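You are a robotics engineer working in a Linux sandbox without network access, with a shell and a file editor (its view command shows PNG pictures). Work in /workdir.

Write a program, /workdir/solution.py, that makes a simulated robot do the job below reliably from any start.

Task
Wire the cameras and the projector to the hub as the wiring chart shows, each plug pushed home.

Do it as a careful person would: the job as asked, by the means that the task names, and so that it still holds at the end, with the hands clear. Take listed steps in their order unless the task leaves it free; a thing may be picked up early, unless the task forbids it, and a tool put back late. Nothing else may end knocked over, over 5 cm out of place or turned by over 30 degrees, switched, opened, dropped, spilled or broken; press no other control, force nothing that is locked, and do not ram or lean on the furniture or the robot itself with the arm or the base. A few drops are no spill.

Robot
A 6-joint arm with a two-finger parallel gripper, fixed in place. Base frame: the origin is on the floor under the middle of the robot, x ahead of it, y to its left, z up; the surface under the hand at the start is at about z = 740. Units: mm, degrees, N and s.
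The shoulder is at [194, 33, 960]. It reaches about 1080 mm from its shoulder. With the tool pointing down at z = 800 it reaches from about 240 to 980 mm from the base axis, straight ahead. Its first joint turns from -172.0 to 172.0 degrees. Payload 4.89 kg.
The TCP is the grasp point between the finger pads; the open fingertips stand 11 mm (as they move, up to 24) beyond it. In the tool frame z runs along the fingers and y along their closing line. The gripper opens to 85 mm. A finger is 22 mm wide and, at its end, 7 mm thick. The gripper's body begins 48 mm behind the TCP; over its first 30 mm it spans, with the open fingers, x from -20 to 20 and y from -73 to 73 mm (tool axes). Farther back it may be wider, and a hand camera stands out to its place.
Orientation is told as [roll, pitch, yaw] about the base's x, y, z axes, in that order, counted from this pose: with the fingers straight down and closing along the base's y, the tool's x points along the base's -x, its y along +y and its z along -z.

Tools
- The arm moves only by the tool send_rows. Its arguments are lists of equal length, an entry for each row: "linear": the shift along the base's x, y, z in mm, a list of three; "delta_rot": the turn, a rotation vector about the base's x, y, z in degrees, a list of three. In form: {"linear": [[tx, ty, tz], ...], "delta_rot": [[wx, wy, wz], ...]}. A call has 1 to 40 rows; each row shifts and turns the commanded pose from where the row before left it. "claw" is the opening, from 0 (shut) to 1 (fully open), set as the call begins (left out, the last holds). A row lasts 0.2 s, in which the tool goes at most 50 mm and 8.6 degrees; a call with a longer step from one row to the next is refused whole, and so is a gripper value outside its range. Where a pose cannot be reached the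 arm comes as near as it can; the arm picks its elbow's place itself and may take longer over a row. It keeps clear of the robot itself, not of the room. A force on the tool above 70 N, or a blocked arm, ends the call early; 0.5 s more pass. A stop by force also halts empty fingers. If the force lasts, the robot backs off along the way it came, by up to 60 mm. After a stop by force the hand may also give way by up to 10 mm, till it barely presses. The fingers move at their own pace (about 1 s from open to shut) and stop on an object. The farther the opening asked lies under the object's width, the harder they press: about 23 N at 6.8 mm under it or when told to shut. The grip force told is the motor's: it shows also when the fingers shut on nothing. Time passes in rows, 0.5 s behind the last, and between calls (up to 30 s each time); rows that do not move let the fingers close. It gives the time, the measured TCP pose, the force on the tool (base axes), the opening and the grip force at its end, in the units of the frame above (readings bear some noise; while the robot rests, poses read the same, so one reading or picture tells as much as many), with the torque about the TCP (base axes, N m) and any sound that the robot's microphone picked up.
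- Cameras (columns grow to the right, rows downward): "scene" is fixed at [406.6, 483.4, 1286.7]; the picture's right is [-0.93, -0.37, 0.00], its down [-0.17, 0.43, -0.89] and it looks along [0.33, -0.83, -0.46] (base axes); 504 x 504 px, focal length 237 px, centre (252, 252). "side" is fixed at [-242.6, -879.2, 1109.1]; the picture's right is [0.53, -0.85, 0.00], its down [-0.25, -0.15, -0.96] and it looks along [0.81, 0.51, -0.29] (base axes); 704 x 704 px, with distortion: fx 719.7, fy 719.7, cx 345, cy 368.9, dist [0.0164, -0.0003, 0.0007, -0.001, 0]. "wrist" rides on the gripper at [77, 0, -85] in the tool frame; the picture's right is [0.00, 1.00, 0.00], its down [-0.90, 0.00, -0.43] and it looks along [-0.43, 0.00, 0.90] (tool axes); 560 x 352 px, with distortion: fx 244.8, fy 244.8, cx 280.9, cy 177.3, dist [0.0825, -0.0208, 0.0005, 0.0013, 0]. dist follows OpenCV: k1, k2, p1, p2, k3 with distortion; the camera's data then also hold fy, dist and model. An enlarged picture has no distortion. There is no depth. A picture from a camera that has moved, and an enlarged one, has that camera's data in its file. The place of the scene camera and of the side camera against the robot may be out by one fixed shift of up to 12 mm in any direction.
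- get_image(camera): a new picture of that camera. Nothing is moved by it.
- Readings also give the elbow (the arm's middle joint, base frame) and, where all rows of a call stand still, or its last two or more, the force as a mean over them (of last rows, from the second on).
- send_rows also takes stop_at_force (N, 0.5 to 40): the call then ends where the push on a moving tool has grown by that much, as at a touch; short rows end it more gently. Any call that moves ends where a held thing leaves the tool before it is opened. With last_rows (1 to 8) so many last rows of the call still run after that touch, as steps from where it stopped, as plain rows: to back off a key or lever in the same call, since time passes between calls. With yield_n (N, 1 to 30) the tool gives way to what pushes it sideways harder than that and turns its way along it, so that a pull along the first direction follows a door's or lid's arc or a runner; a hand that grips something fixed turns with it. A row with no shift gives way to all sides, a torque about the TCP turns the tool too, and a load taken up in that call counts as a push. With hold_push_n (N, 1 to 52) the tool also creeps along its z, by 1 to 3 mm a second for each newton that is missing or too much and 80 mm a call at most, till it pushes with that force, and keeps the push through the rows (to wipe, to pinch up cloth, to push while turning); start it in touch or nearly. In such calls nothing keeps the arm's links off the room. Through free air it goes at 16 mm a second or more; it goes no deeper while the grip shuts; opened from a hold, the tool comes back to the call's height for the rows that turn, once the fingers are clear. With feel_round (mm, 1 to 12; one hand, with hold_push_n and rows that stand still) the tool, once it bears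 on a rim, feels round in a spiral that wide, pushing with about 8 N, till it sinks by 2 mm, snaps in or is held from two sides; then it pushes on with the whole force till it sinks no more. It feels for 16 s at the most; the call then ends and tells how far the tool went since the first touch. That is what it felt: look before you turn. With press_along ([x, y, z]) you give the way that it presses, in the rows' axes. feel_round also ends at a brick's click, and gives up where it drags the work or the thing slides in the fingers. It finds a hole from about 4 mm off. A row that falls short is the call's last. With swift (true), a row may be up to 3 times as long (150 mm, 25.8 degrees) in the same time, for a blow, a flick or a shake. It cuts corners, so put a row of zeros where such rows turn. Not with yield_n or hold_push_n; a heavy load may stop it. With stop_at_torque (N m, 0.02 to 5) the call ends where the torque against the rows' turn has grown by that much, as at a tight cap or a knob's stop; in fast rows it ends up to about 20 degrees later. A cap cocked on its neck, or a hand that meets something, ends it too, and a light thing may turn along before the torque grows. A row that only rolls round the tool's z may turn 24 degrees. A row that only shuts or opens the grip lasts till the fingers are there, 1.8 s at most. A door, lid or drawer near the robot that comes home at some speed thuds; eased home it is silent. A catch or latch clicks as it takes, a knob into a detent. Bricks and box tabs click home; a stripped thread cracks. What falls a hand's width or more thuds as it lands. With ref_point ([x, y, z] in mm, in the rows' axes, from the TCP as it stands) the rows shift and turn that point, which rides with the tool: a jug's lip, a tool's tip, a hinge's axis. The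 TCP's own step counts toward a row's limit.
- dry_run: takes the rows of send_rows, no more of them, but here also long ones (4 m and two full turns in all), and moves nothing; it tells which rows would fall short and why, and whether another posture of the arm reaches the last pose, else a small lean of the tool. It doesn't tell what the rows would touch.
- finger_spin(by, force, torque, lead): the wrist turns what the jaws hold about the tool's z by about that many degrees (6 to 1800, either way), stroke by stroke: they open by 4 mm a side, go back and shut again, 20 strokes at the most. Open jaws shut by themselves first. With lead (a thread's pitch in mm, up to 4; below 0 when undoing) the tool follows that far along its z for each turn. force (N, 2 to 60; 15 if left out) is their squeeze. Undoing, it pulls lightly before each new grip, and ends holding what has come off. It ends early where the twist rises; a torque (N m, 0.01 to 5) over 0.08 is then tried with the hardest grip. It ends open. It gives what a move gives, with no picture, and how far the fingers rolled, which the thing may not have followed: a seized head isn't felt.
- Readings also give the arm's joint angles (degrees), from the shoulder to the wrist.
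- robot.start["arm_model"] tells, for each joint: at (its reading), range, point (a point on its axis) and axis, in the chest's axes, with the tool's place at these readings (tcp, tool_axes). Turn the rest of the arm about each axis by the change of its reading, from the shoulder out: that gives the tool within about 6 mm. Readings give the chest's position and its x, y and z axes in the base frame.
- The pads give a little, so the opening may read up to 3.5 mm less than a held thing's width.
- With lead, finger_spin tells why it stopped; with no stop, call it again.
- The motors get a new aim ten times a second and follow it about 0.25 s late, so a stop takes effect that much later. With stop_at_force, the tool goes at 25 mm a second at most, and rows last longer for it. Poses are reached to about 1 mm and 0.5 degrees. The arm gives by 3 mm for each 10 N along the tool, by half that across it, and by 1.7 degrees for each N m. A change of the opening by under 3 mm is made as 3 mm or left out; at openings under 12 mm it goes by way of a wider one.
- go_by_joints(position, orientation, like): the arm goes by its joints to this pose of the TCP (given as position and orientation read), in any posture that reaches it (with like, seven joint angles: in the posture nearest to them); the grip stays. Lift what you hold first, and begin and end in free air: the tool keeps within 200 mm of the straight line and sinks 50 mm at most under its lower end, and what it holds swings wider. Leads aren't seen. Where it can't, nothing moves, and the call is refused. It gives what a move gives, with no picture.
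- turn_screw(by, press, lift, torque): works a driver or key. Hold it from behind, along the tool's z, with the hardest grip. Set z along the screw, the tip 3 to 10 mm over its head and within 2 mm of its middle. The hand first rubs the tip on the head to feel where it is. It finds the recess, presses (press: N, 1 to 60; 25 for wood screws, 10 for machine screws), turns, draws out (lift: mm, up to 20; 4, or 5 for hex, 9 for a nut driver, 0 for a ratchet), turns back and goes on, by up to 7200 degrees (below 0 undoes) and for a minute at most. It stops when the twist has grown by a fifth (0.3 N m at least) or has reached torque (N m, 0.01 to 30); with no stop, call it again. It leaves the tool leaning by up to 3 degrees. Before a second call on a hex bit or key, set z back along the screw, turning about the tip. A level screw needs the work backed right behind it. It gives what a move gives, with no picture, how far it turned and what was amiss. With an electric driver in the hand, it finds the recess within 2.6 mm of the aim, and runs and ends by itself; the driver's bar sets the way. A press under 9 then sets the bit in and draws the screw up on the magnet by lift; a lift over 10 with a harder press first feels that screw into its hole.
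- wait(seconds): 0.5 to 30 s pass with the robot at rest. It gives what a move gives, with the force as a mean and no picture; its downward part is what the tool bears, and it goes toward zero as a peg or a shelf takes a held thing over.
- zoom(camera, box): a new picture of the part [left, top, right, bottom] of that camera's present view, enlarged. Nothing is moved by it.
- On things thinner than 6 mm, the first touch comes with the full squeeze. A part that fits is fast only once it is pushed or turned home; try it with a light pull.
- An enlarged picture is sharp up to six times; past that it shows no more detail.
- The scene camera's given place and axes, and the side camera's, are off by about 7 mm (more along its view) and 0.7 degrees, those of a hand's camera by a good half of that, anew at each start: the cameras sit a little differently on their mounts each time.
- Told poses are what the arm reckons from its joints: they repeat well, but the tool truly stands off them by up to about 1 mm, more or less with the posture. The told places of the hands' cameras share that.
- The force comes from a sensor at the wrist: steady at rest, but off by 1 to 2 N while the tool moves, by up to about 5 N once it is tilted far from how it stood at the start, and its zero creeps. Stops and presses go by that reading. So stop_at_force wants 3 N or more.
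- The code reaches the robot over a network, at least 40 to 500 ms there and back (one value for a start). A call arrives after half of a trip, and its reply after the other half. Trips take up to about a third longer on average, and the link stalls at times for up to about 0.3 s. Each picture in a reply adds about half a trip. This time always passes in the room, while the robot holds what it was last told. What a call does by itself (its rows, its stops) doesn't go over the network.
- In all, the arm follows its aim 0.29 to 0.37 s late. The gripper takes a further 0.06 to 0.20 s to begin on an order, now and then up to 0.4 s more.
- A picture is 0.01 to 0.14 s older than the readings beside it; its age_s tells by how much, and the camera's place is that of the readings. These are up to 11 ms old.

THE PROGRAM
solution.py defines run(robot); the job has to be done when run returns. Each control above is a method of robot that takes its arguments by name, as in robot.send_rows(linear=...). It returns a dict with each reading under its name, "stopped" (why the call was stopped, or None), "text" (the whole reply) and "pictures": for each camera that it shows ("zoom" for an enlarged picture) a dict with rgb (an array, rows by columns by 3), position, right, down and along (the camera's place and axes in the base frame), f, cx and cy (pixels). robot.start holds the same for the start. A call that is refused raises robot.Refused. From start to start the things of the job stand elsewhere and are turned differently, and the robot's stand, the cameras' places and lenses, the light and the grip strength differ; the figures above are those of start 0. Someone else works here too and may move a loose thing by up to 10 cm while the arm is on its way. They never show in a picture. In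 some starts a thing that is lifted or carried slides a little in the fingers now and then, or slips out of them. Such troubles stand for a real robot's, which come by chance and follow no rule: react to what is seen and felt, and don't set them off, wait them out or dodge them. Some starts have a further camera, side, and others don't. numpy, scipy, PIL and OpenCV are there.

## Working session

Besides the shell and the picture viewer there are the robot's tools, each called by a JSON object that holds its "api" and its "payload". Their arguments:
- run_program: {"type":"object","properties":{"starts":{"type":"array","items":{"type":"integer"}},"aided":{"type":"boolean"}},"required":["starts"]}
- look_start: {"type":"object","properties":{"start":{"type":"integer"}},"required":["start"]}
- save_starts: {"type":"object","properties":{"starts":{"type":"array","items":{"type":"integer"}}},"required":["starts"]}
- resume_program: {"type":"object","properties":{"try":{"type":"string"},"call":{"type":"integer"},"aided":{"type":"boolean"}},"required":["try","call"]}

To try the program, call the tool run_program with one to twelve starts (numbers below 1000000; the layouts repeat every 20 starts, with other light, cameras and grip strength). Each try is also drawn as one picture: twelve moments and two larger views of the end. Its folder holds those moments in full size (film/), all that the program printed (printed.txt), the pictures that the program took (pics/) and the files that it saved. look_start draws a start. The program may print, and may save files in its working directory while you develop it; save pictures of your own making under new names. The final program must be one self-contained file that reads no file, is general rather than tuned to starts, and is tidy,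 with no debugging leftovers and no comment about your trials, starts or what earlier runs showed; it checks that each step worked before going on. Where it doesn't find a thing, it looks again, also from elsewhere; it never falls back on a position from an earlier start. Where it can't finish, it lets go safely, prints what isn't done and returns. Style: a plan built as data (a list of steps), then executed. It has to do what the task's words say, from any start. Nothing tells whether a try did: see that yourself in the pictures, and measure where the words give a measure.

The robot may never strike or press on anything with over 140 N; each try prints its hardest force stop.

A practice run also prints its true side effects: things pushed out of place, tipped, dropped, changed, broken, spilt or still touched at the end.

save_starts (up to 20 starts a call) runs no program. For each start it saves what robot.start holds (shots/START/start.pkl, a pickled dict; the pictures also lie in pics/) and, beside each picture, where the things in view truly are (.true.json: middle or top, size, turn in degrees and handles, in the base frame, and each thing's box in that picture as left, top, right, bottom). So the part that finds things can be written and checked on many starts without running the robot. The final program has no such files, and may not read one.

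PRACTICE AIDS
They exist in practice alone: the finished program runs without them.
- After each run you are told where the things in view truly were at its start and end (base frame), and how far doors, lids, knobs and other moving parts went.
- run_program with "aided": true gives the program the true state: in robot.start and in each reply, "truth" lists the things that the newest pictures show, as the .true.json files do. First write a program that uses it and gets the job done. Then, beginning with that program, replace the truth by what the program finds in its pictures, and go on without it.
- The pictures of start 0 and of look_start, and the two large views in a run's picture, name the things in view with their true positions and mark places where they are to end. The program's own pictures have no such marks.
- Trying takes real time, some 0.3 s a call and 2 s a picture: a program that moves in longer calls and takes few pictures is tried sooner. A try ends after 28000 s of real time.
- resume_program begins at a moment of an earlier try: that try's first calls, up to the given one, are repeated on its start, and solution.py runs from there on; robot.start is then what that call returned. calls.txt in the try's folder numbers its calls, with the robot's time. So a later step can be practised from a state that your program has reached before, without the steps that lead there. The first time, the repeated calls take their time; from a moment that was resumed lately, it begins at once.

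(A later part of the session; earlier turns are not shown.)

```bash
cd /workdir; cat dev/parts/40_leads.py dev/parts/50_hand.py
```

```text
# ---------------------------------------------------------------- seeing the leads

UNSEEN, TABLE, OTHER = 0, 1, 2
LABEL = {lead: index + 3 for index, lead in enumerate(KIND)}
# Hues of the leads once the table's colour is divided out.
HUES = {"red": (-25, 17), "yellow": (20, 65), "green": (95, 165), "blue": (205, 250), "purple": (260, 320)}


def table_colour(view):
    """The colour of the table in a picture that shows mostly table."""
    pixels = view.rgb[::4, ::4].reshape(-1, 3).astype(np.float32) + 1
    blueness = pixels[:, 2] / pixels[:, 0]
    likely = (blueness > 1.03) & (blueness < 1.7) & (pixels[:, 1] > 0.6 * np.percentile(pixels[:, 1], 90))
    return np.median(pixels[likely] if likely.mean() > 0.05 else pixels, axis=0)


def label_pixels(view, table=None):
    """Tells for each pixel whether it shows the table, one of the leads or something else."""
    table = table_colour(view) if table is None else table
    colour = cv2.GaussianBlur(view.rgb.astype(np.float32), (0, 0), 0.8) / table.astype(np.float32)
    hue, saturation, value = cv2.split(cv2.cvtColor(colour, cv2.COLOR_RGB2HSV))
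    chroma = saturation * value
    labels = np.full(hue.shape, OTHER, np.uint8)
    labels[(value > 0.42) & ((saturation < 0.1) | ((chroma < 0.2) & (np.abs(hue - 205) < 40)))] = TABLE
    for lead, (low, high) in HUES.items():
        least = 0.38 if lead in ("red", "yellow") else 0.22
        labels[((hue - low) % 360 < high - low) & (saturation > least) & (chroma > 0.2)] = LABEL[lead]
    warm = np.isin(labels, [LABEL["red"], LABEL["yellow"]]).astype(np.uint8)
    beside_warm = cv2.dilate(warm, square(5)) > 0
    pale = (hue > 5) & (hue < 60) & (saturation > 0.09) & (saturation <= 0.38) & (value > 0.6)
    labels[pale & ~beside_warm] = LABEL["white"]
    return labels


@dataclass
class Plug:
    """A plug's pose: the middle of its body's front, and its turn. Its x axis points along the tip."""
    lead: str
    front: np.ndarray
    yaw: float
    pitch: float = 0.0
    roll: float = 0.0

    @property
    def kind(self):
        return KIND[self.lead]

    @property
    def axes(self):
        return turned(self.roll, self.pitch, self.yaw)

    @property
    def middle(self):
        return self.to_base([-BODY / 2, 0, 0])

    @property
    def on_edge(self):
        return self.kind.width > self.kind.height and abs(wrap(2 * self.roll)) > 90

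    @property
    def tilt(self):
        """How far it is rolled from lying on one of its four sides."""
        return wrap(4 * self.roll) / 4

    def to_base(self, points):
        return self.front + np.asarray(points, float) @ self.axes.T

    def nudged(self, change):
        """Shifted (forward, left, up) and turned (yaw, pitch, roll) about its middle."""
        moved = replace(self, yaw=self.yaw + change[3], pitch=self.pitch + change[4], roll=self.roll + change[5])
        middle = self.middle + turned(0, 0, self.yaw) @ change[:3]
        return replace(moved, front=middle + moved.axes[:, 0] * BODY / 2)

    def carried(self, before, after):
        """Where it is when the tool that holds it goes from one pose to another."""
        turn = tool_axes(after) @ tool_axes(before).T
        roll, pitch, yaw = Rotation.from_matrix(turn @ self.axes).as_euler("xyz", degrees=True)
        return Plug(self.lead, after.position + turn @ (self.front - before.position), yaw, pitch, roll)


def pose_for(held, goal, yaw):
    """The tool's pose, with a yaw near the one given, that brings a plug held as at NEUTRAL to a goal."""
    turn = goal.axes @ held.axes.T
    roll, pitch, tool_yaw = Rotation.from_matrix(turn).as_euler("xyz", degrees=True)
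    return Pose(goal.front - turn @ held.front, yaw + wrap(tool_yaw - yaw), pitch, roll)


def plug_solids(kind):
    """Corner points of a plug's body and of the sleeve behind it, in the plug's axes."""
    angles = np.radians(np.repeat([0, 90, 180, 270], 4) + np.tile([0, 30, 60, 90], 4))
    rim = np.c_[np.cos(angles), np.sin(angles)]
    corner = np.repeat([[1, 1], [-1, 1], [-1, -1], [1, -1]], 4, axis=0)

    def section(x, inset):
        half = np.array([kind.width, kind.height]) / 2 - inset
        return np.c_[np.full(16, x), corner * (half - 2.2) + 2.2 * rim]

    body = np.vstack([section(0, 0.7), section(-0.7, 0), section(2.4 - BODY, 0), section(-BODY, 1.8)])
    sleeve = np.vstack([np.c_[np.full(16, -BODY), 4.0 * rim], np.c_[np.full(16, -BODY - SLEEVE), 2.8 * rim]])
    return body, sleeve


def hull_of(view, points):
    return cv2.convexHull(view.project(points).astype(np.float32))


def plug_outline(view, plug):
    """Points of the plug (in its axes) that lie on its outline in the view, and their outward normals."""
    solids = plug_solids(plug.kind)
    hulls = [hull_of(view, plug.to_base(solid)) for solid in solids]
    points, normals = [], []
    for solid, other in zip(solids, hulls[::-1]):
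        pixels = view.project(plug.to_base(solid))
        order = cv2.convexHull(pixels.astype(np.float32), returnPoints=False).ravel()
        for a, b in zip(order, np.roll(order, -1)):
            along = pixels[b] - pixels[a]
            normal = np.array([along[1], -along[0]]) / max(np.linalg.norm(along), 1e-6)
            normal *= np.sign(normal @ (pixels[a] - pixels.mean(0)))
            count = int(np.ceil(np.linalg.norm(solid[b] - solid[a]) / 0.9))
            for share in (np.arange(count) + 0.5) / max(count, 1):
                point, pixel = solid[a] + share * (solid[b] - solid[a]), pixels[a] + share * along
                covered = cv2.pointPolygonTest(other, tuple(pixel + 2 * normal), False) >= 0
                if point[0] > 0.3 - BODY - SLEEVE and not covered:
                    points.append(point)
                    normals.append(normal)
    return np.array(points), np.array(normals)


def lead_image(view, labels, lead):
    """1 where the lead's colour shows."""
    return (labels == LABEL[lead]).astype(np.float32)


def lit_image(view, labels, lead):
    """How brightly the lead's colour shows, so that it stands out from its own dim reflection."""
    value = view.rgb.max(2).astype(np.float32)
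    vivid = value - view.rgb.min(2) if lead != "white" else view.rgb[..., 0].astype(np.float32)
    return np.log(vivid + 25) / np.log(4)


def fit_plug(sights, guess, doubt, usable=None, image=lead_image):
    """Fits a plug's outline to the edges of its colour in (view, labels) pairs.

    `doubt` tells how far the guess may be out in the terms of Plug.nudged; `usable` picks the outline's
    points that count. Returns the plug and the share of its outline that was found.
    """
    masks = [cv2.GaussianBlur(image(view, labels, guess.lead), (0, 0), 1.2) for view, labels in sights]
    values, share = np.zeros(7), 0.0
    for reach in (5.0, 3.0, 1.8, 1.2, 1.2):
        plug, matches, total = guess.nudged(values), [], 0
        for (view, _), mask in zip(sights, masks):
            points, normals = plug_outline(view, plug)
            if usable is not None:
                points, normals = points[usable(points)], normals[usable(points)]
            scale = view.focal[0] / ((plug.middle - view.origin) @ view.axes[2])
            steps = np.arange(-reach, reach + 0.01, 0.05)
            pixels = view.project(plug.to_base(points))
            lines = (pixels[:, None] + scale * steps[:, None] * normals[:, None]).astype(np.float32)
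            level = cv2.remap(mask, lines[..., 0], lines[..., 1], cv2.INTER_LINEAR, borderMode=cv2.BORDER_REPLICATE)
            falls, steps = level[:, :-10] - level[:, 10:], steps[5:-5]
            best = (falls * (1 - 0.5 * np.abs(steps) / reach)).argmax(1)
            found = falls[np.arange(len(best)), best] > 0.12
            edges = pixels + scale * steps[best][:, None] * normals
            matches.append((view, points[found], normals[found], edges[found], scale))
            total += len(points)

        def misses(trial):
            moved = guess.nudged(trial)
            return np.concatenate([((view.project(moved.to_base(points)) - edges) * normals).sum(1) / scale + trial[6]
                                   for view, points, normals, edges, scale in matches])

        def cost(trial):
            miss = misses(trial) / (0.25 * reach)
            return np.r_[0.5 * np.sign(miss) * np.sqrt(np.log1p(miss ** 2)), trial / np.r_[doubt, 0.2]]

        values = least_squares(cost, values, diff_step=None, max_nfev=12, x_scale=np.r_[doubt, 0.2]).x
        share = float((np.abs(misses(values)) < 0.5).sum() / max(total, 1))
    return guess.nudged(values), share


def square(size):
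    return np.ones((size, size), np.uint8)


class TableMap:
    """Labels of the table top seen from above, at 1 mm a cell, in the rig's axes."""

    CORNER, SHAPE, HEIGHT = np.array([-400.0, -330.0]), (400, 1020), 5.0

    def __init__(self, rig, sights):
        self.rig = rig
        self.places = self.place_of(np.stack(np.indices(self.SHAPE), -1))
        self.labels = np.full(self.SHAPE, UNSEEN, np.uint8)
        nearest = np.full(self.SHAPE, np.inf)
        for view, labels in sights:
            seen = view.sample(labels, self.places, cv2.INTER_NEAREST)
            distance = np.where(seen != UNSEEN, np.linalg.norm(self.places - view.origin, axis=-1), np.inf)
            self.labels = np.where(distance < nearest, seen, self.labels)
            nearest = np.minimum(distance, nearest)

    def place_of(self, cells):
        flat = self.CORNER + cells
        return self.rig.to_base(np.concatenate([flat, np.full_like(flat[..., :1], self.HEIGHT - SOCKET_HEIGHT)], -1))

    def values_at(self, image, points):
        """The values of an image of this map under the points; beyond the map, those at its rim."""
        cells = np.round(self.rig.from_base(points)[..., :2] - self.CORNER).astype(int)
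        cells = np.clip(cells, 0, np.array(self.SHAPE) - 1)
        return image[cells[..., 0], cells[..., 1]]

    def backdrop(self):
        """The labels of what only looks like a lead: the pale floor, and a strip of tape across the table."""
        bare = self.labels == TABLE
        front, right = (int(np.argmax(count > 0.5 * count.max())) + 3 for count in (bare.sum(1), bare.sum(0)))
        backdrop = np.full(self.SHAPE, LABEL["white"], np.uint8)
        backdrop[front:, right:] = UNSEEN
        broad = cv2.morphologyEx(self.mask("yellow"), cv2.MORPH_OPEN, square(7))
        backdrop[front:, ndimage.maximum_filter1d(broad.sum(0), 9) > 150] = LABEL["yellow"]
        return backdrop

    def mask(self, lead):
        return cv2.morphologyEx((self.labels == LABEL[lead]).astype(np.uint8), cv2.MORPH_CLOSE, square(3))

    def room(self, lead):
        """For each cell, how far it is to the nearest thing other than this lead, or to the work area's rim."""
        own = cv2.dilate(self.mask(lead), square(7)) > 0
        things = cv2.morphologyEx((self.labels != TABLE).astype(np.uint8), cv2.MORPH_OPEN, square(3)) > 0
        x, y = np.moveaxis(self.rig.from_base(self.places)[..., :2], -1, 0)
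        free = (own | ~things) & (x < -50) & (y < HOUSINGS[-1][1] + 95)
        return ndimage.distance_transform_edt(np.pad(free, 1))[1:-1, 1:-1]

    def cord(self, lead):
        """Points along the middle of a lead's cord, a few mm apart, and the way it runs at each."""
        mask = self.mask(lead)
        depth = cv2.GaussianBlur(cv2.distanceTransform(mask, cv2.DIST_L2, 5), (0, 0), 1.0)
        ridge = (depth > 0.8) & (depth > ndimage.maximum_filter(depth, 3) - 0.25)
        cells = np.argwhere(ridge & (ndimage.maximum_filter(depth, 7) < 3.4))
        cells = cells[np.unique(cells // 4, axis=0, return_index=True)[1]]
        down, across = np.gradient(cv2.GaussianBlur(mask.astype(np.float32), (0, 0), 1.5))
        double = cv2.GaussianBlur(np.dstack([across ** 2 - down ** 2, -2 * down * across]), (0, 0), 4.0)[tuple(cells.T)]
        return self.place_of(cells), self.rig.yaw + np.degrees(np.arctan2(double[:, 1], double[:, 0])) / 2

    def plugs(self, lead):
        """What looks like a loose plug of a lead, the best match first."""
        mask = self.mask(lead)
        blobs, _ = ndimage.label(cv2.distanceTransform(mask, cv2.DIST_L2, 5) > 3.8)
        padded = np.pad(mask.astype(np.float32), 45)
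        found = []
        for rows, columns in ndimage.find_objects(blobs):
            window = padded[rows.start:rows.stop + 90, columns.start:columns.stop + 90]
            for roll, yaw, pattern in plug_patterns(KIND[lead]):
                match = cv2.matchTemplate(window, pattern, cv2.TM_CCORR)
                for cell in np.argwhere((match > 0.6) & (match == ndimage.maximum_filter(match, 15))):
                    found.append((float(match[tuple(cell)]), cell + [rows.start - 5, columns.start - 5], roll, yaw))
        plugs = []
        for _, cell, roll, yaw in sorted(found, key=lambda entry: -entry[0]):
            middle = self.place_of(cell)
            apart = [np.abs((middle - plug.to_base([-18, 0, 0])) @ plug.axes)[:2] for plug in plugs]
            if all(along > 28 or aside > 9 for along, aside in apart):
                plugs.append(lying_plug(self.rig, lead, middle, self.rig.yaw + yaw, roll))
        return plugs


def lengths_along(points, start):
    """How far each point of a cord is from a start, going along the cord and across small gaps in it."""
    steps = cdist(*[np.vstack([start, points])[:, :2]] * 2)
    return dijkstra(steps * np.clip(steps / 15, 1, None) ** 2, indices=0)[1:]


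def lying_plug(rig, lead, middle, yaw, roll=0.0):
    height = KIND[lead].width if roll else KIND[lead].height
    return Plug(lead, np.r_[middle[:2], rig.table + height / 2] + heading(yaw) * BODY / 2, yaw, 0.0, roll)


@lru_cache(maxsize=None)
def plug_patterns(kind):
    """Weights that add up to 1 over the mask of a plug lying flat or on its edge, for each way it may point."""
    x, y = np.meshgrid(np.arange(-40, 41), np.arange(-40, 41), indexing="ij")
    patterns = []
    for roll, width in {0.0: kind.width, 90.0: kind.height}.items():
        if roll and kind.width == kind.height:
            continue
        for yaw in np.arange(0, 360, 6.0):
            along = x * heading(yaw)[0] + y * heading(yaw)[1]
            aside = np.abs(y * heading(yaw)[0] - x * heading(yaw)[1])
            body = (np.abs(along) < BODY / 2) & (aside < width / 2)
            tail = (along <= -BODY / 2) & (along > -BODY / 2 - 20) & (aside < 2.2)
            flanks = (np.abs(along) < BODY / 2) & (aside > width / 2 + 1.5) & (aside < width / 2 + 5)
            neck = (along < -BODY / 2 - 2) & (along > -BODY / 2 - 12) & (aside > 5) & (aside < width / 2 + 3)
            ahead = (along > BODY / 2 + 2) & (along < BODY / 2 + 18) & (aside < width / 2)
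            if kind == VIDEO:
                ahead &= (along > BODY / 2 + kind.tip + 2) | (aside > kind.tip_width / 2 + 1.5)
            parts = ((body, 0.75), (tail, 0.25), (flanks, -0.4), (neck, -0.3), (ahead, -0.3))
            patterns.append((roll, yaw, sum(w * m / m.sum() for m, w in parts).astype(np.float32)))
    return patterns



# ---------------------------------------------------------------- room for the hand

# A way to take hold: the tool's pose, the opening on the way down, the width of what is taken.
Grasp = namedtuple("Grasp", "pose opening width")

PAD_HALF, PAD_THICK = 11.0, 7.0
CHART_X = 85.0


def hand_points(pose, opening):
    """Points over the outside of the hand and its camera."""
    half = opening / 2
    z, thick, wide = np.array([
        (-160, 45, 45), (-102, 37, 50), (-83, 18, 67), (-50, 18, 65), (-22, 14, half + 30), (-9, PAD_HALF, half + 24),
        (16, PAD_HALF, half + 14), (20, PAD_HALF, half + PAD_THICK), (FINGER_REACH, PAD_HALF, half + PAD_THICK)]).T
    points = lattice([-1, 0, 1], np.linspace(-1, 1, 7), np.arange(-160, FINGER_REACH + 1, 4))
    points[:, 0] *= np.interp(points[:, 2], z, thick)
    points[:, 1] *= np.interp(points[:, 2], z, wide)
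    fittings = lattice([-53, 66, 82, 98], [-17, 0, 17], [-120, -100, -83])
    return pose.position + np.vstack([points, fittings]) @ tool_axes(pose).T


def clearance(rig, pose, opening, filled=()):
    """How far the hand stays from the rig, from the chart behind it and from plugs in sockets."""
    boxes = [([0, right, 0], [depth, left, HOUSING_HEIGHT + 4]) for right, left, depth in HOUSINGS]
    boxes.append(([-7, HOUSINGS[0][0] - 30, 0], [CHART_X, HOUSINGS[-1][1] + 30, 13]))
    boxes.append(([CHART_X, HOUSINGS[0][0], 0], [300, HOUSINGS[-1][1], 300]))
    boxes += [([-BODY - SLEEVE, SOCKET_Y[name] - 10, SOCKET_HEIGHT - 6], [0, SOCKET_Y[name] + 10, SOCKET_HEIGHT + 6])
              for name in filled]
    points = rig.from_base(hand_points(pose, opening)) + SOCKET_HEIGHT * UP
    return min(np.linalg.norm(points - np.clip(points, low, high), axis=1).min() for low, high in boxes)


def lowered(rig, pose, opening, height):
    """The pose drawn back along the fingers until they stay at least that high over the table."""
    along = tool_axes(pose)[:, 2]
    lack = max(0.0, rig.table + height - hand_points(pose, opening)[:, 2].min())
    return pose._replace(position=pose.position + along * lack / along[2])


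def crowding(sights, grasp):
    """The share of the fingers' way down that every sight shows taken up by one and the same lead."""
    aside = np.arange(grasp.width / 2 + 1.5, grasp.opening / 2 + PAD_THICK + 0.6, 1.0)
    points = lattice(np.arange(-PAD_HALF, PAD_HALF + 1), np.r_[-aside, aside], FINGER_REACH - np.arange(1, 45, 1.5))
    points = grasp.pose.position + points @ tool_axes(grasp.pose).T
    seen = np.array([view.sample(labels, points[:, None], cv2.INTER_NEAREST) for view, labels in sights])
    return float(((seen[0] > OTHER) & (seen == seen[0]).all(0)).mean())


def plug_grasps(rig, plug, yaw):
    """Yields ways to take a plug by its sides, the best first."""
    pose = Pose(None, yaw, float(np.clip(plug.pitch, -25, 25)), float(np.clip(plug.tilt, -25, 25)))
    width, depth = plug.kind[:2][::-1 if plug.on_edge else 1]
    for height, back, play in lattice([0.7, 4.8], [16.5, 20, 24], [10, 5]):
        position = plug.to_base([-back, 0, 0]) - tool_axes(pose)[:, 2] * (FINGER_REACH - depth / 2)
        yield Grasp(lowered(rig, pose._replace(position=position), width + play, height), width + play, width)


def cord_grasp(rig, point, yaw):
    return Grasp(Pose(np.r_[point[:2], rig.table + FINGER_REACH], yaw), 14.0, CORD_WIDTH)


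def cord_is_clear(table, lead, grasp):
    """Whether the map shows nothing but this cord, running straight, where the fingers would come down."""
    half = grasp.opening / 2 + PAD_THICK + 1
    local = lattice(np.arange(-PAD_HALF - 1, PAD_HALF + 2), np.arange(-half, half + 1), [0])
    labels = table.values_at(table.labels, grasp.pose.position + local @ tool_axes(grasp.pose).T)
    own = labels == LABEL[lead]
    between = np.abs(local[:, 1]) < grasp.opening / 2 - 1
    return ((labels > OTHER) & ~(own & between)).sum() < 4 and (own & between).sum() > 50
```

```bash
cd /workdir; cat dev/parts/65_eyes.py dev/parts/60_survey.py dev/parts/30_rig.py; cat dev/x_debug.py dev/x_run1.py dev/maps.py dev/mont.py
```

```text
# ---------------------------------------------------------------- looking at the work

OVERVIEW_BOX = [120, 5, 440, 206]
OVERVIEW_YS = (-50, 190, 430)
FLY_HEIGHT = 150.0


class Scout:
    """Takes the hand camera about the rig, and tells where the leads are."""

    def __init__(self, arm, rig):
        self.arm, self.rig = arm, rig
        self.filled = set()
        self.table = None
        self.table_colour = None
        self.backdrop = None

    def seated(self, name, out=0.0):
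        """The plug of a socket, standing out of it by so much."""
        return Plug(SOCKET_LEAD[name], self.rig.to_base([-out, SOCKET_Y[name], 0]), self.rig.yaw)

    def fly(self, pose, opening):
        """Takes the empty hand up, across and down to a pose."""
        arm, level = self.arm, self.rig.table + FLY_HEIGHT
        start = arm.shifted(UP * max(0.0, level - arm.aim.position[2]))
        end = pose._replace(position=pose.position + UP * max(0.0, level - pose.position[2]))
        arm.go(start, end, pose, opening=opening)
        arm.rest()

    def sight(self, view):
        """The view with the labels of its pixels, in which only loose things count as leads."""
        labels = label_pixels(view, self.table_colour)
        if self.backdrop is not None:
            pixels = np.argwhere(np.isin(labels, [LABEL["white"], LABEL["yellow"]]))
            if len(pixels):
                behind = self.table.values_at(self.backdrop, view.on_plane(pixels[:, ::-1], self.rig.table * UP))
                labels[tuple(pixels[labels[tuple(pixels.T)] == behind].T)] = OTHER
        for name in self.filled:
            corners = self.seated(name).to_base(lattice([-BODY - 3, 3], [-13, 13], [-7, 7]))
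            cv2.fillConvexPoly(labels, hull_of(view, corners).astype(np.int32), OTHER)
        return view, labels

    def survey(self):
        """Maps the table in front of the rig."""
        arm, views = self.arm, []
        here = self.rig.from_base(arm.aim.position)[1]
        for y in OVERVIEW_YS[::1 if here < OVERVIEW_YS[1] else -1]:
            position = arm.within_reach(self.rig.above_table(-120, y, 330))
            self.fly(Pose(position, arm.wound(position, self.rig.yaw), 8.0), FULL_OPENING)
            views.append(arm.look(OVERVIEW_BOX))
        self.table_colour = np.median([table_colour(view) for view in views], axis=0)
        if self.backdrop is None:
            self.table = TableMap(self.rig, [self.sight(view) for view in views])
            self.backdrop = self.table.backdrop()
        self.table = TableMap(self.rig, [self.sight(view) for view in views])

    def from_above(self, point, yaw):
        """A sight from straight over a point of the table."""
        position = np.r_[(point + 70 * heading(yaw))[:2], self.rig.table + 140]
        self.fly(Pose(position, yaw), 32.0)
        return self.sight(self.arm.look_at(point, 150.0))

    def inspect(self, rough):
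        """Looks at a loose plug from above and from behind. Returns it, or None, and both sights."""
        arm, rig = self.arm, self.rig
        yaw = arm.wound(rough.middle, rough.yaw)
        sights = [self.from_above(rough.middle, yaw)]
        near = TableMap(rig, sights).plugs(rough.lead)
        if not near:
            return None, sights
        rough = min(near, key=lambda plug: np.linalg.norm(plug.middle - rough.middle))
        hover = Pose(rough.middle - 10 * heading(yaw) + 105 * UP, yaw)
        while clearance(rig, hover, 32.0) < 8 and hover.position[2] < arm.aim.position[2]:
            hover = hover._replace(position=hover.position + 5 * UP)
        arm.go(hover._replace(position=np.r_[hover.position[:2], arm.aim.position[2]]), hover)
        arm.rest()
        sights.append(self.sight(arm.look_at(rough.middle, 120.0)))
        toward_camera = sights[0][0].origin - rough.middle
        plug, share = None, 0.55
        for rise, roll in lattice([0, 7, 15, 25, 36], [0, 90, 35, -35]):
            guess = replace(rough, front=rough.front + toward_camera * rise / toward_camera[2], roll=rough.roll + roll)
            plug, share = max((plug, share), fit_plug(sights, guess, [5, 5, 4, 10, 8, 12]), key=lambda fit: fit[1])
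            if share > 0.9:
                break
        return plug and self.settled(plug), sights

    def settled(self, plug):
        """The plug, set exactly on the table if it lies there as nearly as can be told."""
        flat = lying_plug(self.rig, plug.lead, plug.middle, plug.yaw, 90.0 * plug.on_edge)
        level = abs(plug.pitch) < 3.5 and abs(plug.tilt) < 6
        return flat if level and plug.middle[2] < flat.middle[2] + 1.6 else plug

    def in_hand(self, held):
        """Looks at the held plug. Returns it as it now sits in the fingers, and the view."""
        pose = self.arm.pose
        plug = held.carried(NEUTRAL, pose)
        view = self.arm.look_at(plug.to_base([-5, 0, 0]), 96.0)
        plug, share = fit_plug([(view, None)], plug, [2.0, 0.4, 0.5, 1.0, 3.0, 1.0], image=lit_image,
                               usable=lambda points: (points[:, 0] > -0.8) | (points[:, 0] < 2.5 - BODY))
        return plug.carried(pose, NEUTRAL), view

    def gap(self, name):
        """How far the plug stands out of its socket, or None if it is not there."""
        arm, rig = self.arm, self.rig
        position = rig.above_table(-20, SOCKET_Y[name], 125)
        self.fly(Pose(position, arm.wound(position, rig.yaw)), 60.0)
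        view = arm.look_at(self.seated(name).middle, 80.0)
        plug, share = fit_plug([(view, None)], self.seated(name, 1.5), [4, 1, 0.1, 2, 1, 1], image=lit_image)
        middle = plug.to_base(lattice(np.linspace(-22, -6, 9), [-3, 0, 3], [plug.kind.height / 2]))[:, None]
        coloured = view.sample(label_pixels(view, self.table_colour), middle, cv2.INTER_NEAREST) == LABEL[plug.lead]
        return -rig.from_base(plug.front)[0] if share > 0.5 and coloured.mean() > 0.5 else None

# ---------------------------------------------------------------- finding the rig

SAFE_Z = TABLE_Z + 190.0
LOOKOUT_Z = TABLE_Z + 330.0

# Views of the sockets: along the rail, then the tool's distance, side step and height, its turn, pitch and roll.
SOCKET_VIEWS = [
    (95, 70, 0, 110, 0, -35, 0),
    (95, 45, 25, 100, -30, -30, 0),
    (95, 45, -25, 100, 30, -30, 0),
    (95, 70, 0, 80, 0, -5, 0),
    (95, 50, 0, 110, 0, -25, 20),
    (95, 50, 0, 110, 0, -25, -20),
    (-70, 60, 0, 135, 0, -30, 0),
    (240, 60, 0, 135, 0, -30, 0),
    (390, 60, 0, 145, 0, -30, 0),
]


def lookout(arm, position, yaw):
    """Looks down from high over a place; returns the view with its usable pixels."""
    position = np.r_[position[:2], LOOKOUT_Z]
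    arm.go(arm.shifted(UP * max(0.0, LOOKOUT_Z - arm.aim.position[2])),
           *arc(arm, Pose(position, arm.wound(position, yaw))), opening=FULL_OPENING)
    view = arm.look()
    return view, view.free_of_hand()


def arc(arm, goal):
    """Poses that lead to the goal round the robot's foot instead of over it."""
    start, end = ((pose.position - arm.pivot)[:2] for pose in (arm.aim, goal))
    count = int(abs(yaw_of(end) - yaw_of(start)) // 25) + 1
    poses = []
    for share in np.arange(1, count) / count:
        radius = np.interp(share, [0, 1], [np.linalg.norm(start), np.linalg.norm(end)])
        way = heading(np.interp(share, [0, 1], [yaw_of(start), yaw_of(end)]))
        position = np.r_[(arm.pivot + radius * way)[:2], goal.position[2]]
        poses.append(Pose(position, np.interp(share, [0, 1], [arm.aim.yaw, goal.yaw])))
    return poses + [goal]


def view_sockets(arm, rig, along, back, aside, height, turn, pitch, roll):
    position = rig.above_table(-back, along + aside, height)
    arm.go(Pose(position, arm.wound(position, rig.yaw + turn), pitch, roll))
    arm.grip(FULL_OPENING)
    return arm.look_at(rig.to_base([0, along, 0]), 200.0).picture


def rig_guesses(arm):
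    """Yields rough places of the rig: from the fixed camera first, then from looks all round."""
    scene = View(arm.robot.start["pictures"]["scene"])
    yield spot_rig([(scene, np.ones(scene.rgb.shape[:2], np.float32))])[0]
    ahead = yaw_of(arm.aim.position - arm.pivot)
    for turn in (0, 40, -40, 80, -80):
        way = float(np.clip(ahead + turn, -130, 130))
        rig, score = spot_rig([lookout(arm, arm.pivot + 520 * heading(way), way)])
        if score > 0.35:
            yield rig


def locate_rig(arm):
    """Finds the rig, and calibrates the hand camera on its sockets."""
    for guess in rig_guesses(arm):
        looks = [lookout(arm, guess.to_base([-110, RIG_MIDDLE + side, 0]), guess.yaw) for side in (130, -130)]
        rig, score = spot_rig(looks)
        if score < 0.35:
            continue
        position = rig.above_table(-90, 95, 140)
        arm.go(Pose(np.r_[position[:2], LOOKOUT_Z], arm.wound(position, rig.yaw)))
        arm.go(Pose(position, arm.aim.yaw, -32))
        view = arm.look_at(rig.to_base([20, 95, 0]), 360.0)
        rig, score = lock_on_hub(view, rig)
        if score < 0.4:
            continue
        pictures = [view_sockets(arm, rig, *where) for where in SOCKET_VIEWS]
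        try:
            for count, reach in ((3, 9.0), (len(pictures), 7.0), (len(pictures), 2.0)):
                rig, arm.mount, seen = fit_rig(pictures[:count], rig, arm.mount, reach)
        except Trouble:
            seen = []
        if len(seen) >= 16 and len(set(seen)) >= 9:
            arm.go(Pose(np.r_[arm.aim.position[:2], SAFE_Z], arm.aim.yaw))
            return rig
        arm.mount = np.zeros(6)
    raise Trouble("the rig was not found")


# ---------------------------------------------------------------- seeing the rig

def housing_pattern(yaw, cell):
    """Masks of the housings' tops and of what should be light round them, about the rig's middle."""
    span = np.arange(-380, 381, cell)
    local = np.stack([*np.meshgrid(span, span), np.zeros((len(span),) * 2)], -1) @ turned(0, 0, yaw)
    x, y = local[..., 0], local[..., 1] + RIG_MIDDLE
    right, left = HOUSINGS[0][0], HOUSINGS[-1][1]
    tops = np.zeros(x.shape, bool)
    for low, high, depth in HOUSINGS:
        tops |= (y > low) & (y < high) & (x > 0) & (x < depth)
    gaps = ~tops & (x > 0) & (x < 56) & (y > right - 40) & (y < left + 40)
    around = ~tops & ~gaps & (x > -90) & (x < 100) & (y > right - 40) & (y < left + 40)
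    return [mask.astype(np.float32) / mask.sum() for mask in (tops, gaps, around)]


def spot_rig(views, cell=6):
    """The best match of the row of dark housings in these (view, usable pixels), and its score."""
    span = np.arange(-1200, 1201, cell)
    x, y = np.meshgrid(span, span)
    plane = np.stack([x, y, np.full(x.shape, TABLE_Z + HOUSING_HEIGHT)], -1)
    dark, seen = np.zeros(x.shape, np.float32), np.zeros(x.shape, np.float32)
    for view, usable in views:
        value = cv2.medianBlur(view.rgb.max(2), 3).astype(np.float32)
        level = value / np.percentile(value, 75)
        darkness = np.clip((0.72 - level) / 0.15, 0, 1) * np.clip((level - 0.08) / 0.06, 0, 1)
        dark += view.sample(darkness.astype(np.float32) * usable, plane)
        seen += view.sample(usable, plane)
    evidence = ((2 * dark - seen) / np.maximum(seen, 1)).astype(np.float32)
    within_reach = (np.hypot(x, y) > 400) & (np.hypot(x, y) < 1050)
    best = (-np.inf, None)
    for yaw in np.arange(-180, 180, 2.0):
        tops, gaps, around = housing_pattern(yaw, cell)
        score = cv2.filter2D(evidence, -1, tops - 0.35 * gaps - 0.65 * around, borderType=cv2.BORDER_CONSTANT) / 2
        facing = x * heading(yaw)[0] + y * heading(yaw)[1] > 0.8 * np.hypot(x, y)
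        score[~(within_reach & facing)] = -1
        index = np.unravel_index(score.argmax(), score.shape)
        if score[index] > best[0]:
            middle = np.array([x[index], y[index], TABLE_Z + SOCKET_HEIGHT])
            best = (float(score[index]), Rig(middle - RIG_MIDDLE * heading(yaw + 90), float(yaw)))
    return best[1], best[0]


def draw_outline(canvas, kind, middle, cell):
    """Draws the light line that runs round a socket."""
    y, z = np.meshgrid(*((np.arange(n) - m) * cell for n, m in zip(canvas.shape[::-1], middle)))
    half_y, half_z = kind.tip_width / 2 + 1.05, kind.tip_height / 2 + 1.05
    if half_y == half_z:
        distance = np.hypot(y, z) - half_y
    else:
        distance = np.maximum(np.abs(y) - half_y, np.abs(z) - half_z)
    canvas += np.exp(-0.5 * (distance / max(0.45, cell)) ** 2)


def face_lines(view, rig, y_span, z_span, cell):
    """The thin light lines on a patch of the rig's face, seen squarely."""
    y, z = np.meshgrid(np.arange(y_span[0], y_span[1] + cell / 2, cell),
                       np.arange(z_span[0], z_span[1] + cell / 2, cell))
    grey = view.sample(view.rgb.min(2), rig.to_base(np.stack([0 * y, y, z], -1)))
    size = 2 * int(1.3 / cell) + 1
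    return cv2.morphologyEx(grey, cv2.MORPH_TOPHAT, np.ones((size, size), np.uint8)).astype(np.float32)


def lock_on_hub(view, rig, cell=0.6):
    """Matches the hub's row of sockets near a rough place of the rig. Returns the rig and the score."""
    names = [name for name in SOCKET_Y if name.startswith("HUB")]
    middle = np.mean([SOCKET_Y[name] for name in names])
    pattern = np.zeros((2 * int(8 / cell) + 1, 2 * int(110 / cell) + 1), np.float32)
    pattern_middle = (np.array(pattern.shape[::-1]) - 1) / 2
    for name in names:
        draw_outline(pattern, SOCKET_KIND[name], pattern_middle + [(SOCKET_Y[name] - middle) / cell, 0], cell)
    best = (-np.inf, None)
    for turn in np.arange(-7, 7.1, 1.0):
        for depth in np.arange(-36, 81, 4.0):
            yaw = rig.yaw + turn
            trial = Rig(rig.to_base([depth, middle, 0]) - middle * heading(yaw + 90), yaw)
            lines = face_lines(view, trial, (middle - 170, middle + 170), (-22, 22), cell)
            _, score, _, corner = cv2.minMaxLoc(cv2.matchTemplate(lines, pattern, cv2.TM_CCOEFF_NORMED))
            if score > best[0]:
                y, z = (corner + pattern_middle) * cell - [170, 22]
                best = (score, Rig(trial.to_base([0, y, z]), yaw))
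    return best[1], best[0]


def find_socket(view, rig, name, reach, cell=0.2):
    """The middle of a socket's outline on the rig's face, sought within `reach` mm, or None."""
    kind = SOCKET_KIND[name]
    half = np.round((np.array([kind.tip_width, kind.tip_height]) / 2 + 2.6) / cell).astype(int)
    pattern = np.zeros(2 * half[::-1] + 1, np.float32)
    draw_outline(pattern, kind, half, cell)
    wide, high = half * cell + reach
    lines = face_lines(view, rig, (SOCKET_Y[name] - wide, SOCKET_Y[name] + wide), (-high, high), cell)
    match = cv2.matchTemplate(lines, pattern, cv2.TM_CCOEFF_NORMED)
    _, score, _, (column, row) = cv2.minMaxLoc(match)
    if score < 0.7 or not (0 < column < match.shape[1] - 1 and 0 < row < match.shape[0] - 1):
        return None
    peak = np.array([column, row], float)
    for axis, (a, b, c) in enumerate((match[row, column - 1:column + 2], match[row - 1:row + 2, column])):
        peak[axis] += 0.5 * (a - c) / min(a - 2 * b + c, -1e-6)
    y, z = peak * cell - reach
    return rig.to_base([0, SOCKET_Y[name] + y, z])


def fit_rig(pictures, rig, mount, reach):
    """Fits the rig's place and the camera's mount to the sockets in the pictures.

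    Returns both, and the names of the sockets that were seen where the fit has them.
    """
    seen = []
    for picture in pictures:
        view = View(picture, mount)
        for name in SOCKET_Y:
            place = find_socket(view, rig, name, reach)
            if place is not None:
                seen.append((picture, name, view.project(place)))
    if len(seen) < 3:
        raise Trouble("the sockets are not in sight")

    def misses(values):
        trial = Rig(values[:3], values[3])
        views = {id(picture): View(picture, values[4:]) for picture in pictures}
        found = []
        for picture, name, pixel in seen:
            view, place = views[id(picture)], trial.socket(name)
            found.append((view.project(place) - pixel) * np.linalg.norm(place - view.origin) / view.focal)
        return np.array(found)

    def cost(values):
        doubts = np.r_[values[4:7] / 6.0, values[7:] / 0.5, (values[2] - TABLE_Z - SOCKET_HEIGHT) / 10.0]
        return np.r_[misses(values).ravel() / 0.2, doubts]

    values = least_squares(cost, np.r_[rig.origin, rig.yaw, mount], loss="soft_l1", f_scale=2.0).x
    fitting = np.linalg.norm(misses(values), axis=1) < 1.2
    return Rig(values[:3], float(values[3])), values[4:], [name for (_, name, _), ok in zip(seen, fitting) if ok]



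# ======== debugging (not part of the final file)
import pickle, time as _time
_st={'n':0,'bench':None}
def _r(a,n=1): return np.round(np.asarray(a,float),n).tolist()
def _pl(p,rig=True):
    if p is None: return 'None'
    R=_st['bench'].rig
    if rig: return '%s(%s y%.0f p%.1f r%.1f)'%(p.lead,_r(R.from_base(p.middle)+[0,0,45]),wrap(p.yaw-R.yaw),p.pitch,p.roll)
    return '%s(%s y%.1f p%.1f r%.1f)'%(p.lead,_r(p.front,2),p.yaw,p.pitch,p.roll)
_log=open('log.txt','w')
def D(*a):
    b=_st['bench']; print('[%d %.0fs]'%(_st['n'],b.arm.reply['time_s'] if b else 0),*a,file=_log,flush=True)
class _Spy:
    def __init__(s,r): s._r=r; s.start=r.start; s.Refused=r.Refused
    def __getattr__(s,k):
        f=getattr(s._r,k)
        def g(**kw):
            r=f(**kw); _st['n']+=1; b=_st['bench']
            if b is not None and b.rig is not None and k in('send_rows','wait') and (_st.get('v') or r['stopped']):
                R=b.rig; print('     .',_st['n'],k[:4],_r(R.from_base(r['position'])+[0,0,45],2),_r(np.array(r['orientation'])-[0,0,R.yaw]),'F',_r(np.array(r['contact_force'])@R.axes),'w',r['grip_width'],(r['stopped'] or '')[:110],file=_log,flush=True)
            t=r.get('text','')
            for line in t.split('\n'):
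                if any(w in line.lower() for w in('sound','click','thud','heard')): D('TEXT',line)
            return r
        return g
def _wrap(cls,name,show,verbose=False):
    if not hasattr(cls,name): return
    f=getattr(cls,name)
    def g(self,*a,**k):
        old=_st.get('v'); _st['v']=verbose or old
        try: r=f(self,*a,**k)
        except Trouble as e:
            D(name,'TROUBLE',e); raise
        finally: _st['v']=old
        t=show(self,a,r)
        if t is not None: D(name,t)
        return r
    setattr(cls,name,g)
_PAL=np.array([[0,0,0],[120,140,160],[50,50,50]]+[{'blue':[0,0,255],'green':[0,200,0],'white':[255,255,255],'red':[255,0,0],'yellow':[255,220,0],'purple':[190,0,255]}[k] for k in KIND],np.uint8)
def _survey(b,a,r):
    cv2.imwrite('map_%04d.png'%_st['n'],_PAL[b.table.labels][:,:,::-1]); return ''
def _xy(p): return _r(_st['bench'].rig.from_base(p)+[0,0,45],0)
def _g(r):
    R=_st['bench'].rig
    return 'None' if r is None else '%s y%.0f p%.0f r%.0f open %.0f'%(_r(R.from_base(r.pose.position)+[0,0,45]),r.pose.yaw-R.yaw,r.pose.pitch,r.pose.roll,r.opening)
_wrap(Scout,'survey',_survey)
_wrap(Bench,'find_rig',lambda b,a,r:(pickle.dump(dict(origin=b.rig.origin,yaw=b.rig.yaw,mount=b.arm.mount),open('rig.pkl','wb')),'%s %.2f %s'%(_r(b.rig.origin),b.rig.yaw,_r(b.arm.mount,2)))[1])
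_wrap(Bench,'loose_ends',lambda b,a,r:' '.join(_pl(p)+'>'+n for p,n in r))
_wrap(Scout,'inspect',lambda b,a,r:_pl(r[0]))
_wrap(Bench,'plug_grasp',lambda b,a,r:_g(r))
_wrap(Bench,'take',lambda b,a,r:'%s felt %.2f w %.1f'%(_g(a[0]),r-b.rig.table,b.arm.opening))
_wrap(Bench,'pick',lambda b,a,r:_pl(r,False))
_wrap(Scout,'in_hand',lambda b,a,r:_pl(r[0],False))
_wrap(Bench,'free_spot',lambda b,a,r:'%s room %.0f'%(_xy(r),b.scout.table.values_at(b.scout.table.room(a[0]),r)))
_wrap(Bench,'relocate',lambda b,a,r:'RELOCATED %s'%(a,))
_wrap(Bench,'pull_out',lambda b,a,r:None)
_wrap(Bench,'bring',lambda b,a,r:'F %s'%_r(b.arm.force@b.rig.axes))
_wrap(Bench,'insert',lambda b,a,r:a[1],True)
_wrap(Bench,'put_back',lambda b,a,r:'')
_wrap(Scout,'gap',lambda b,a,r:'%s %s'%(a[0],None if r is None else round(r,2)))
_fp,_fs=fit_plug,find_socket
def fit_plug(S,g,*a,**k):
    r=_fp(S,g,*a,**k); print('     fit',_pl(r[0]),'%.2f'%r[1],file=_log)
    if len(S)==1:
        v=S[0][0]; im=v.rgb.copy(); pts,_=plug_outline(v,r[0])
        if k.get('usable'): pts=pts[k['usable'](pts)]
        for u in v.project(r[0].to_base(pts)): cv2.circle(im,tuple(np.round(u*8).astype(int)),8,(255,0,255),-1,cv2.LINE_AA,3)
        cv2.imwrite('fit_%04d.png'%_st['n'],im[:,:,::-1])
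    return r
def find_socket(v,rig,name,*a):
    r=_fs(v,rig,name,*a)
    if _st['bench'].rig is not None: D('socket',name,None if r is None else _r(rig.from_base(r)[1:]-[SOCKET_Y[name],0],2))
    return r
_init=Bench.__init__
def _i(self,robot):
    _init(self,_Spy(robot)); _st['bench']=self
Bench.__init__=_i
def run(robot):
    b=Bench(robot); b.find_rig()
    for lead in ('red','blue','white','yellow','purple','green'):
        sockets=[n for n in SOCKET_LEAD if SOCKET_LEAD[n]==lead]
        try: b.connect(lead,sockets)
        except Trouble as e: print(e)
    b.scout.survey()
    print(len(b.scout.filled))
import sys,glob,cv2,numpy as np,os
# maps.py run [run...] -> pics/m.png
ims=[]
sc=float(os.environ.get('S',0.45)); cols=int(os.environ.get('C',5))
for r in sys.argv[1:]:
    fs=sorted(glob.glob('/workdir/runs/%s/map_*.png'%r))
    sel=os.environ.get('N')
    if sel: a,b=sel.split(':'); fs=fs[int(a) if a else None:int(b) if b else None]
    row=[]
    for f in fs:
        im=cv2.imread(f)[60:,60:950]; im=cv2.resize(im,None,fx=sc,fy=sc,interpolation=cv2.INTER_AREA)
        cv2.putText(im,r.split('start')[1]+':'+os.path.basename(f)[4:-4],(3,im.shape[0]-4),0,0.45,(0,0,255),1); row.append(np.pad(im,((0,2),(0,2),(0,0))))
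    if not os.environ.get('PACK'):
        while len(row)%cols: row.append(np.zeros_like(row[0]))
    ims+=row
while len(ims)%cols: ims.append(np.zeros_like(ims[0]))
cv2.imwrite('/workdir/pics/m.png',np.vstack([np.hstack(ims[i:i+cols]) for i in range(0,len(ims),cols)]))
import sys, cv2, numpy as np, os
out=sys.argv[1]; cols=int(sys.argv[2]); fs=sys.argv[3:]
sc=float(os.environ.get('S',1))
ims=[]
for f in fs:
    im=cv2.imread(f); im=cv2.resize(im,None,fx=sc,fy=sc,interpolation=cv2.INTER_CUBIC if sc>1 else cv2.INTER_AREA)
    cv2.putText(im,os.path.basename(f)[:-4],(3,13),0,0.45,(0,0,255),1); ims.append(im)
H=max(i.shape[0] for i in ims); W=max(i.shape[1] for i in ims)
ims=[np.pad(i,((0,H-i.shape[0]),(0,W-i.shape[1]),(0,0))) for i in ims]
while len(ims)%cols: ims.append(np.zeros_like(ims[0]))
cv2.imwrite(out,np.vstack([np.hstack(ims[i:i+cols]) for i in range(0,len(ims),cols)]))
```

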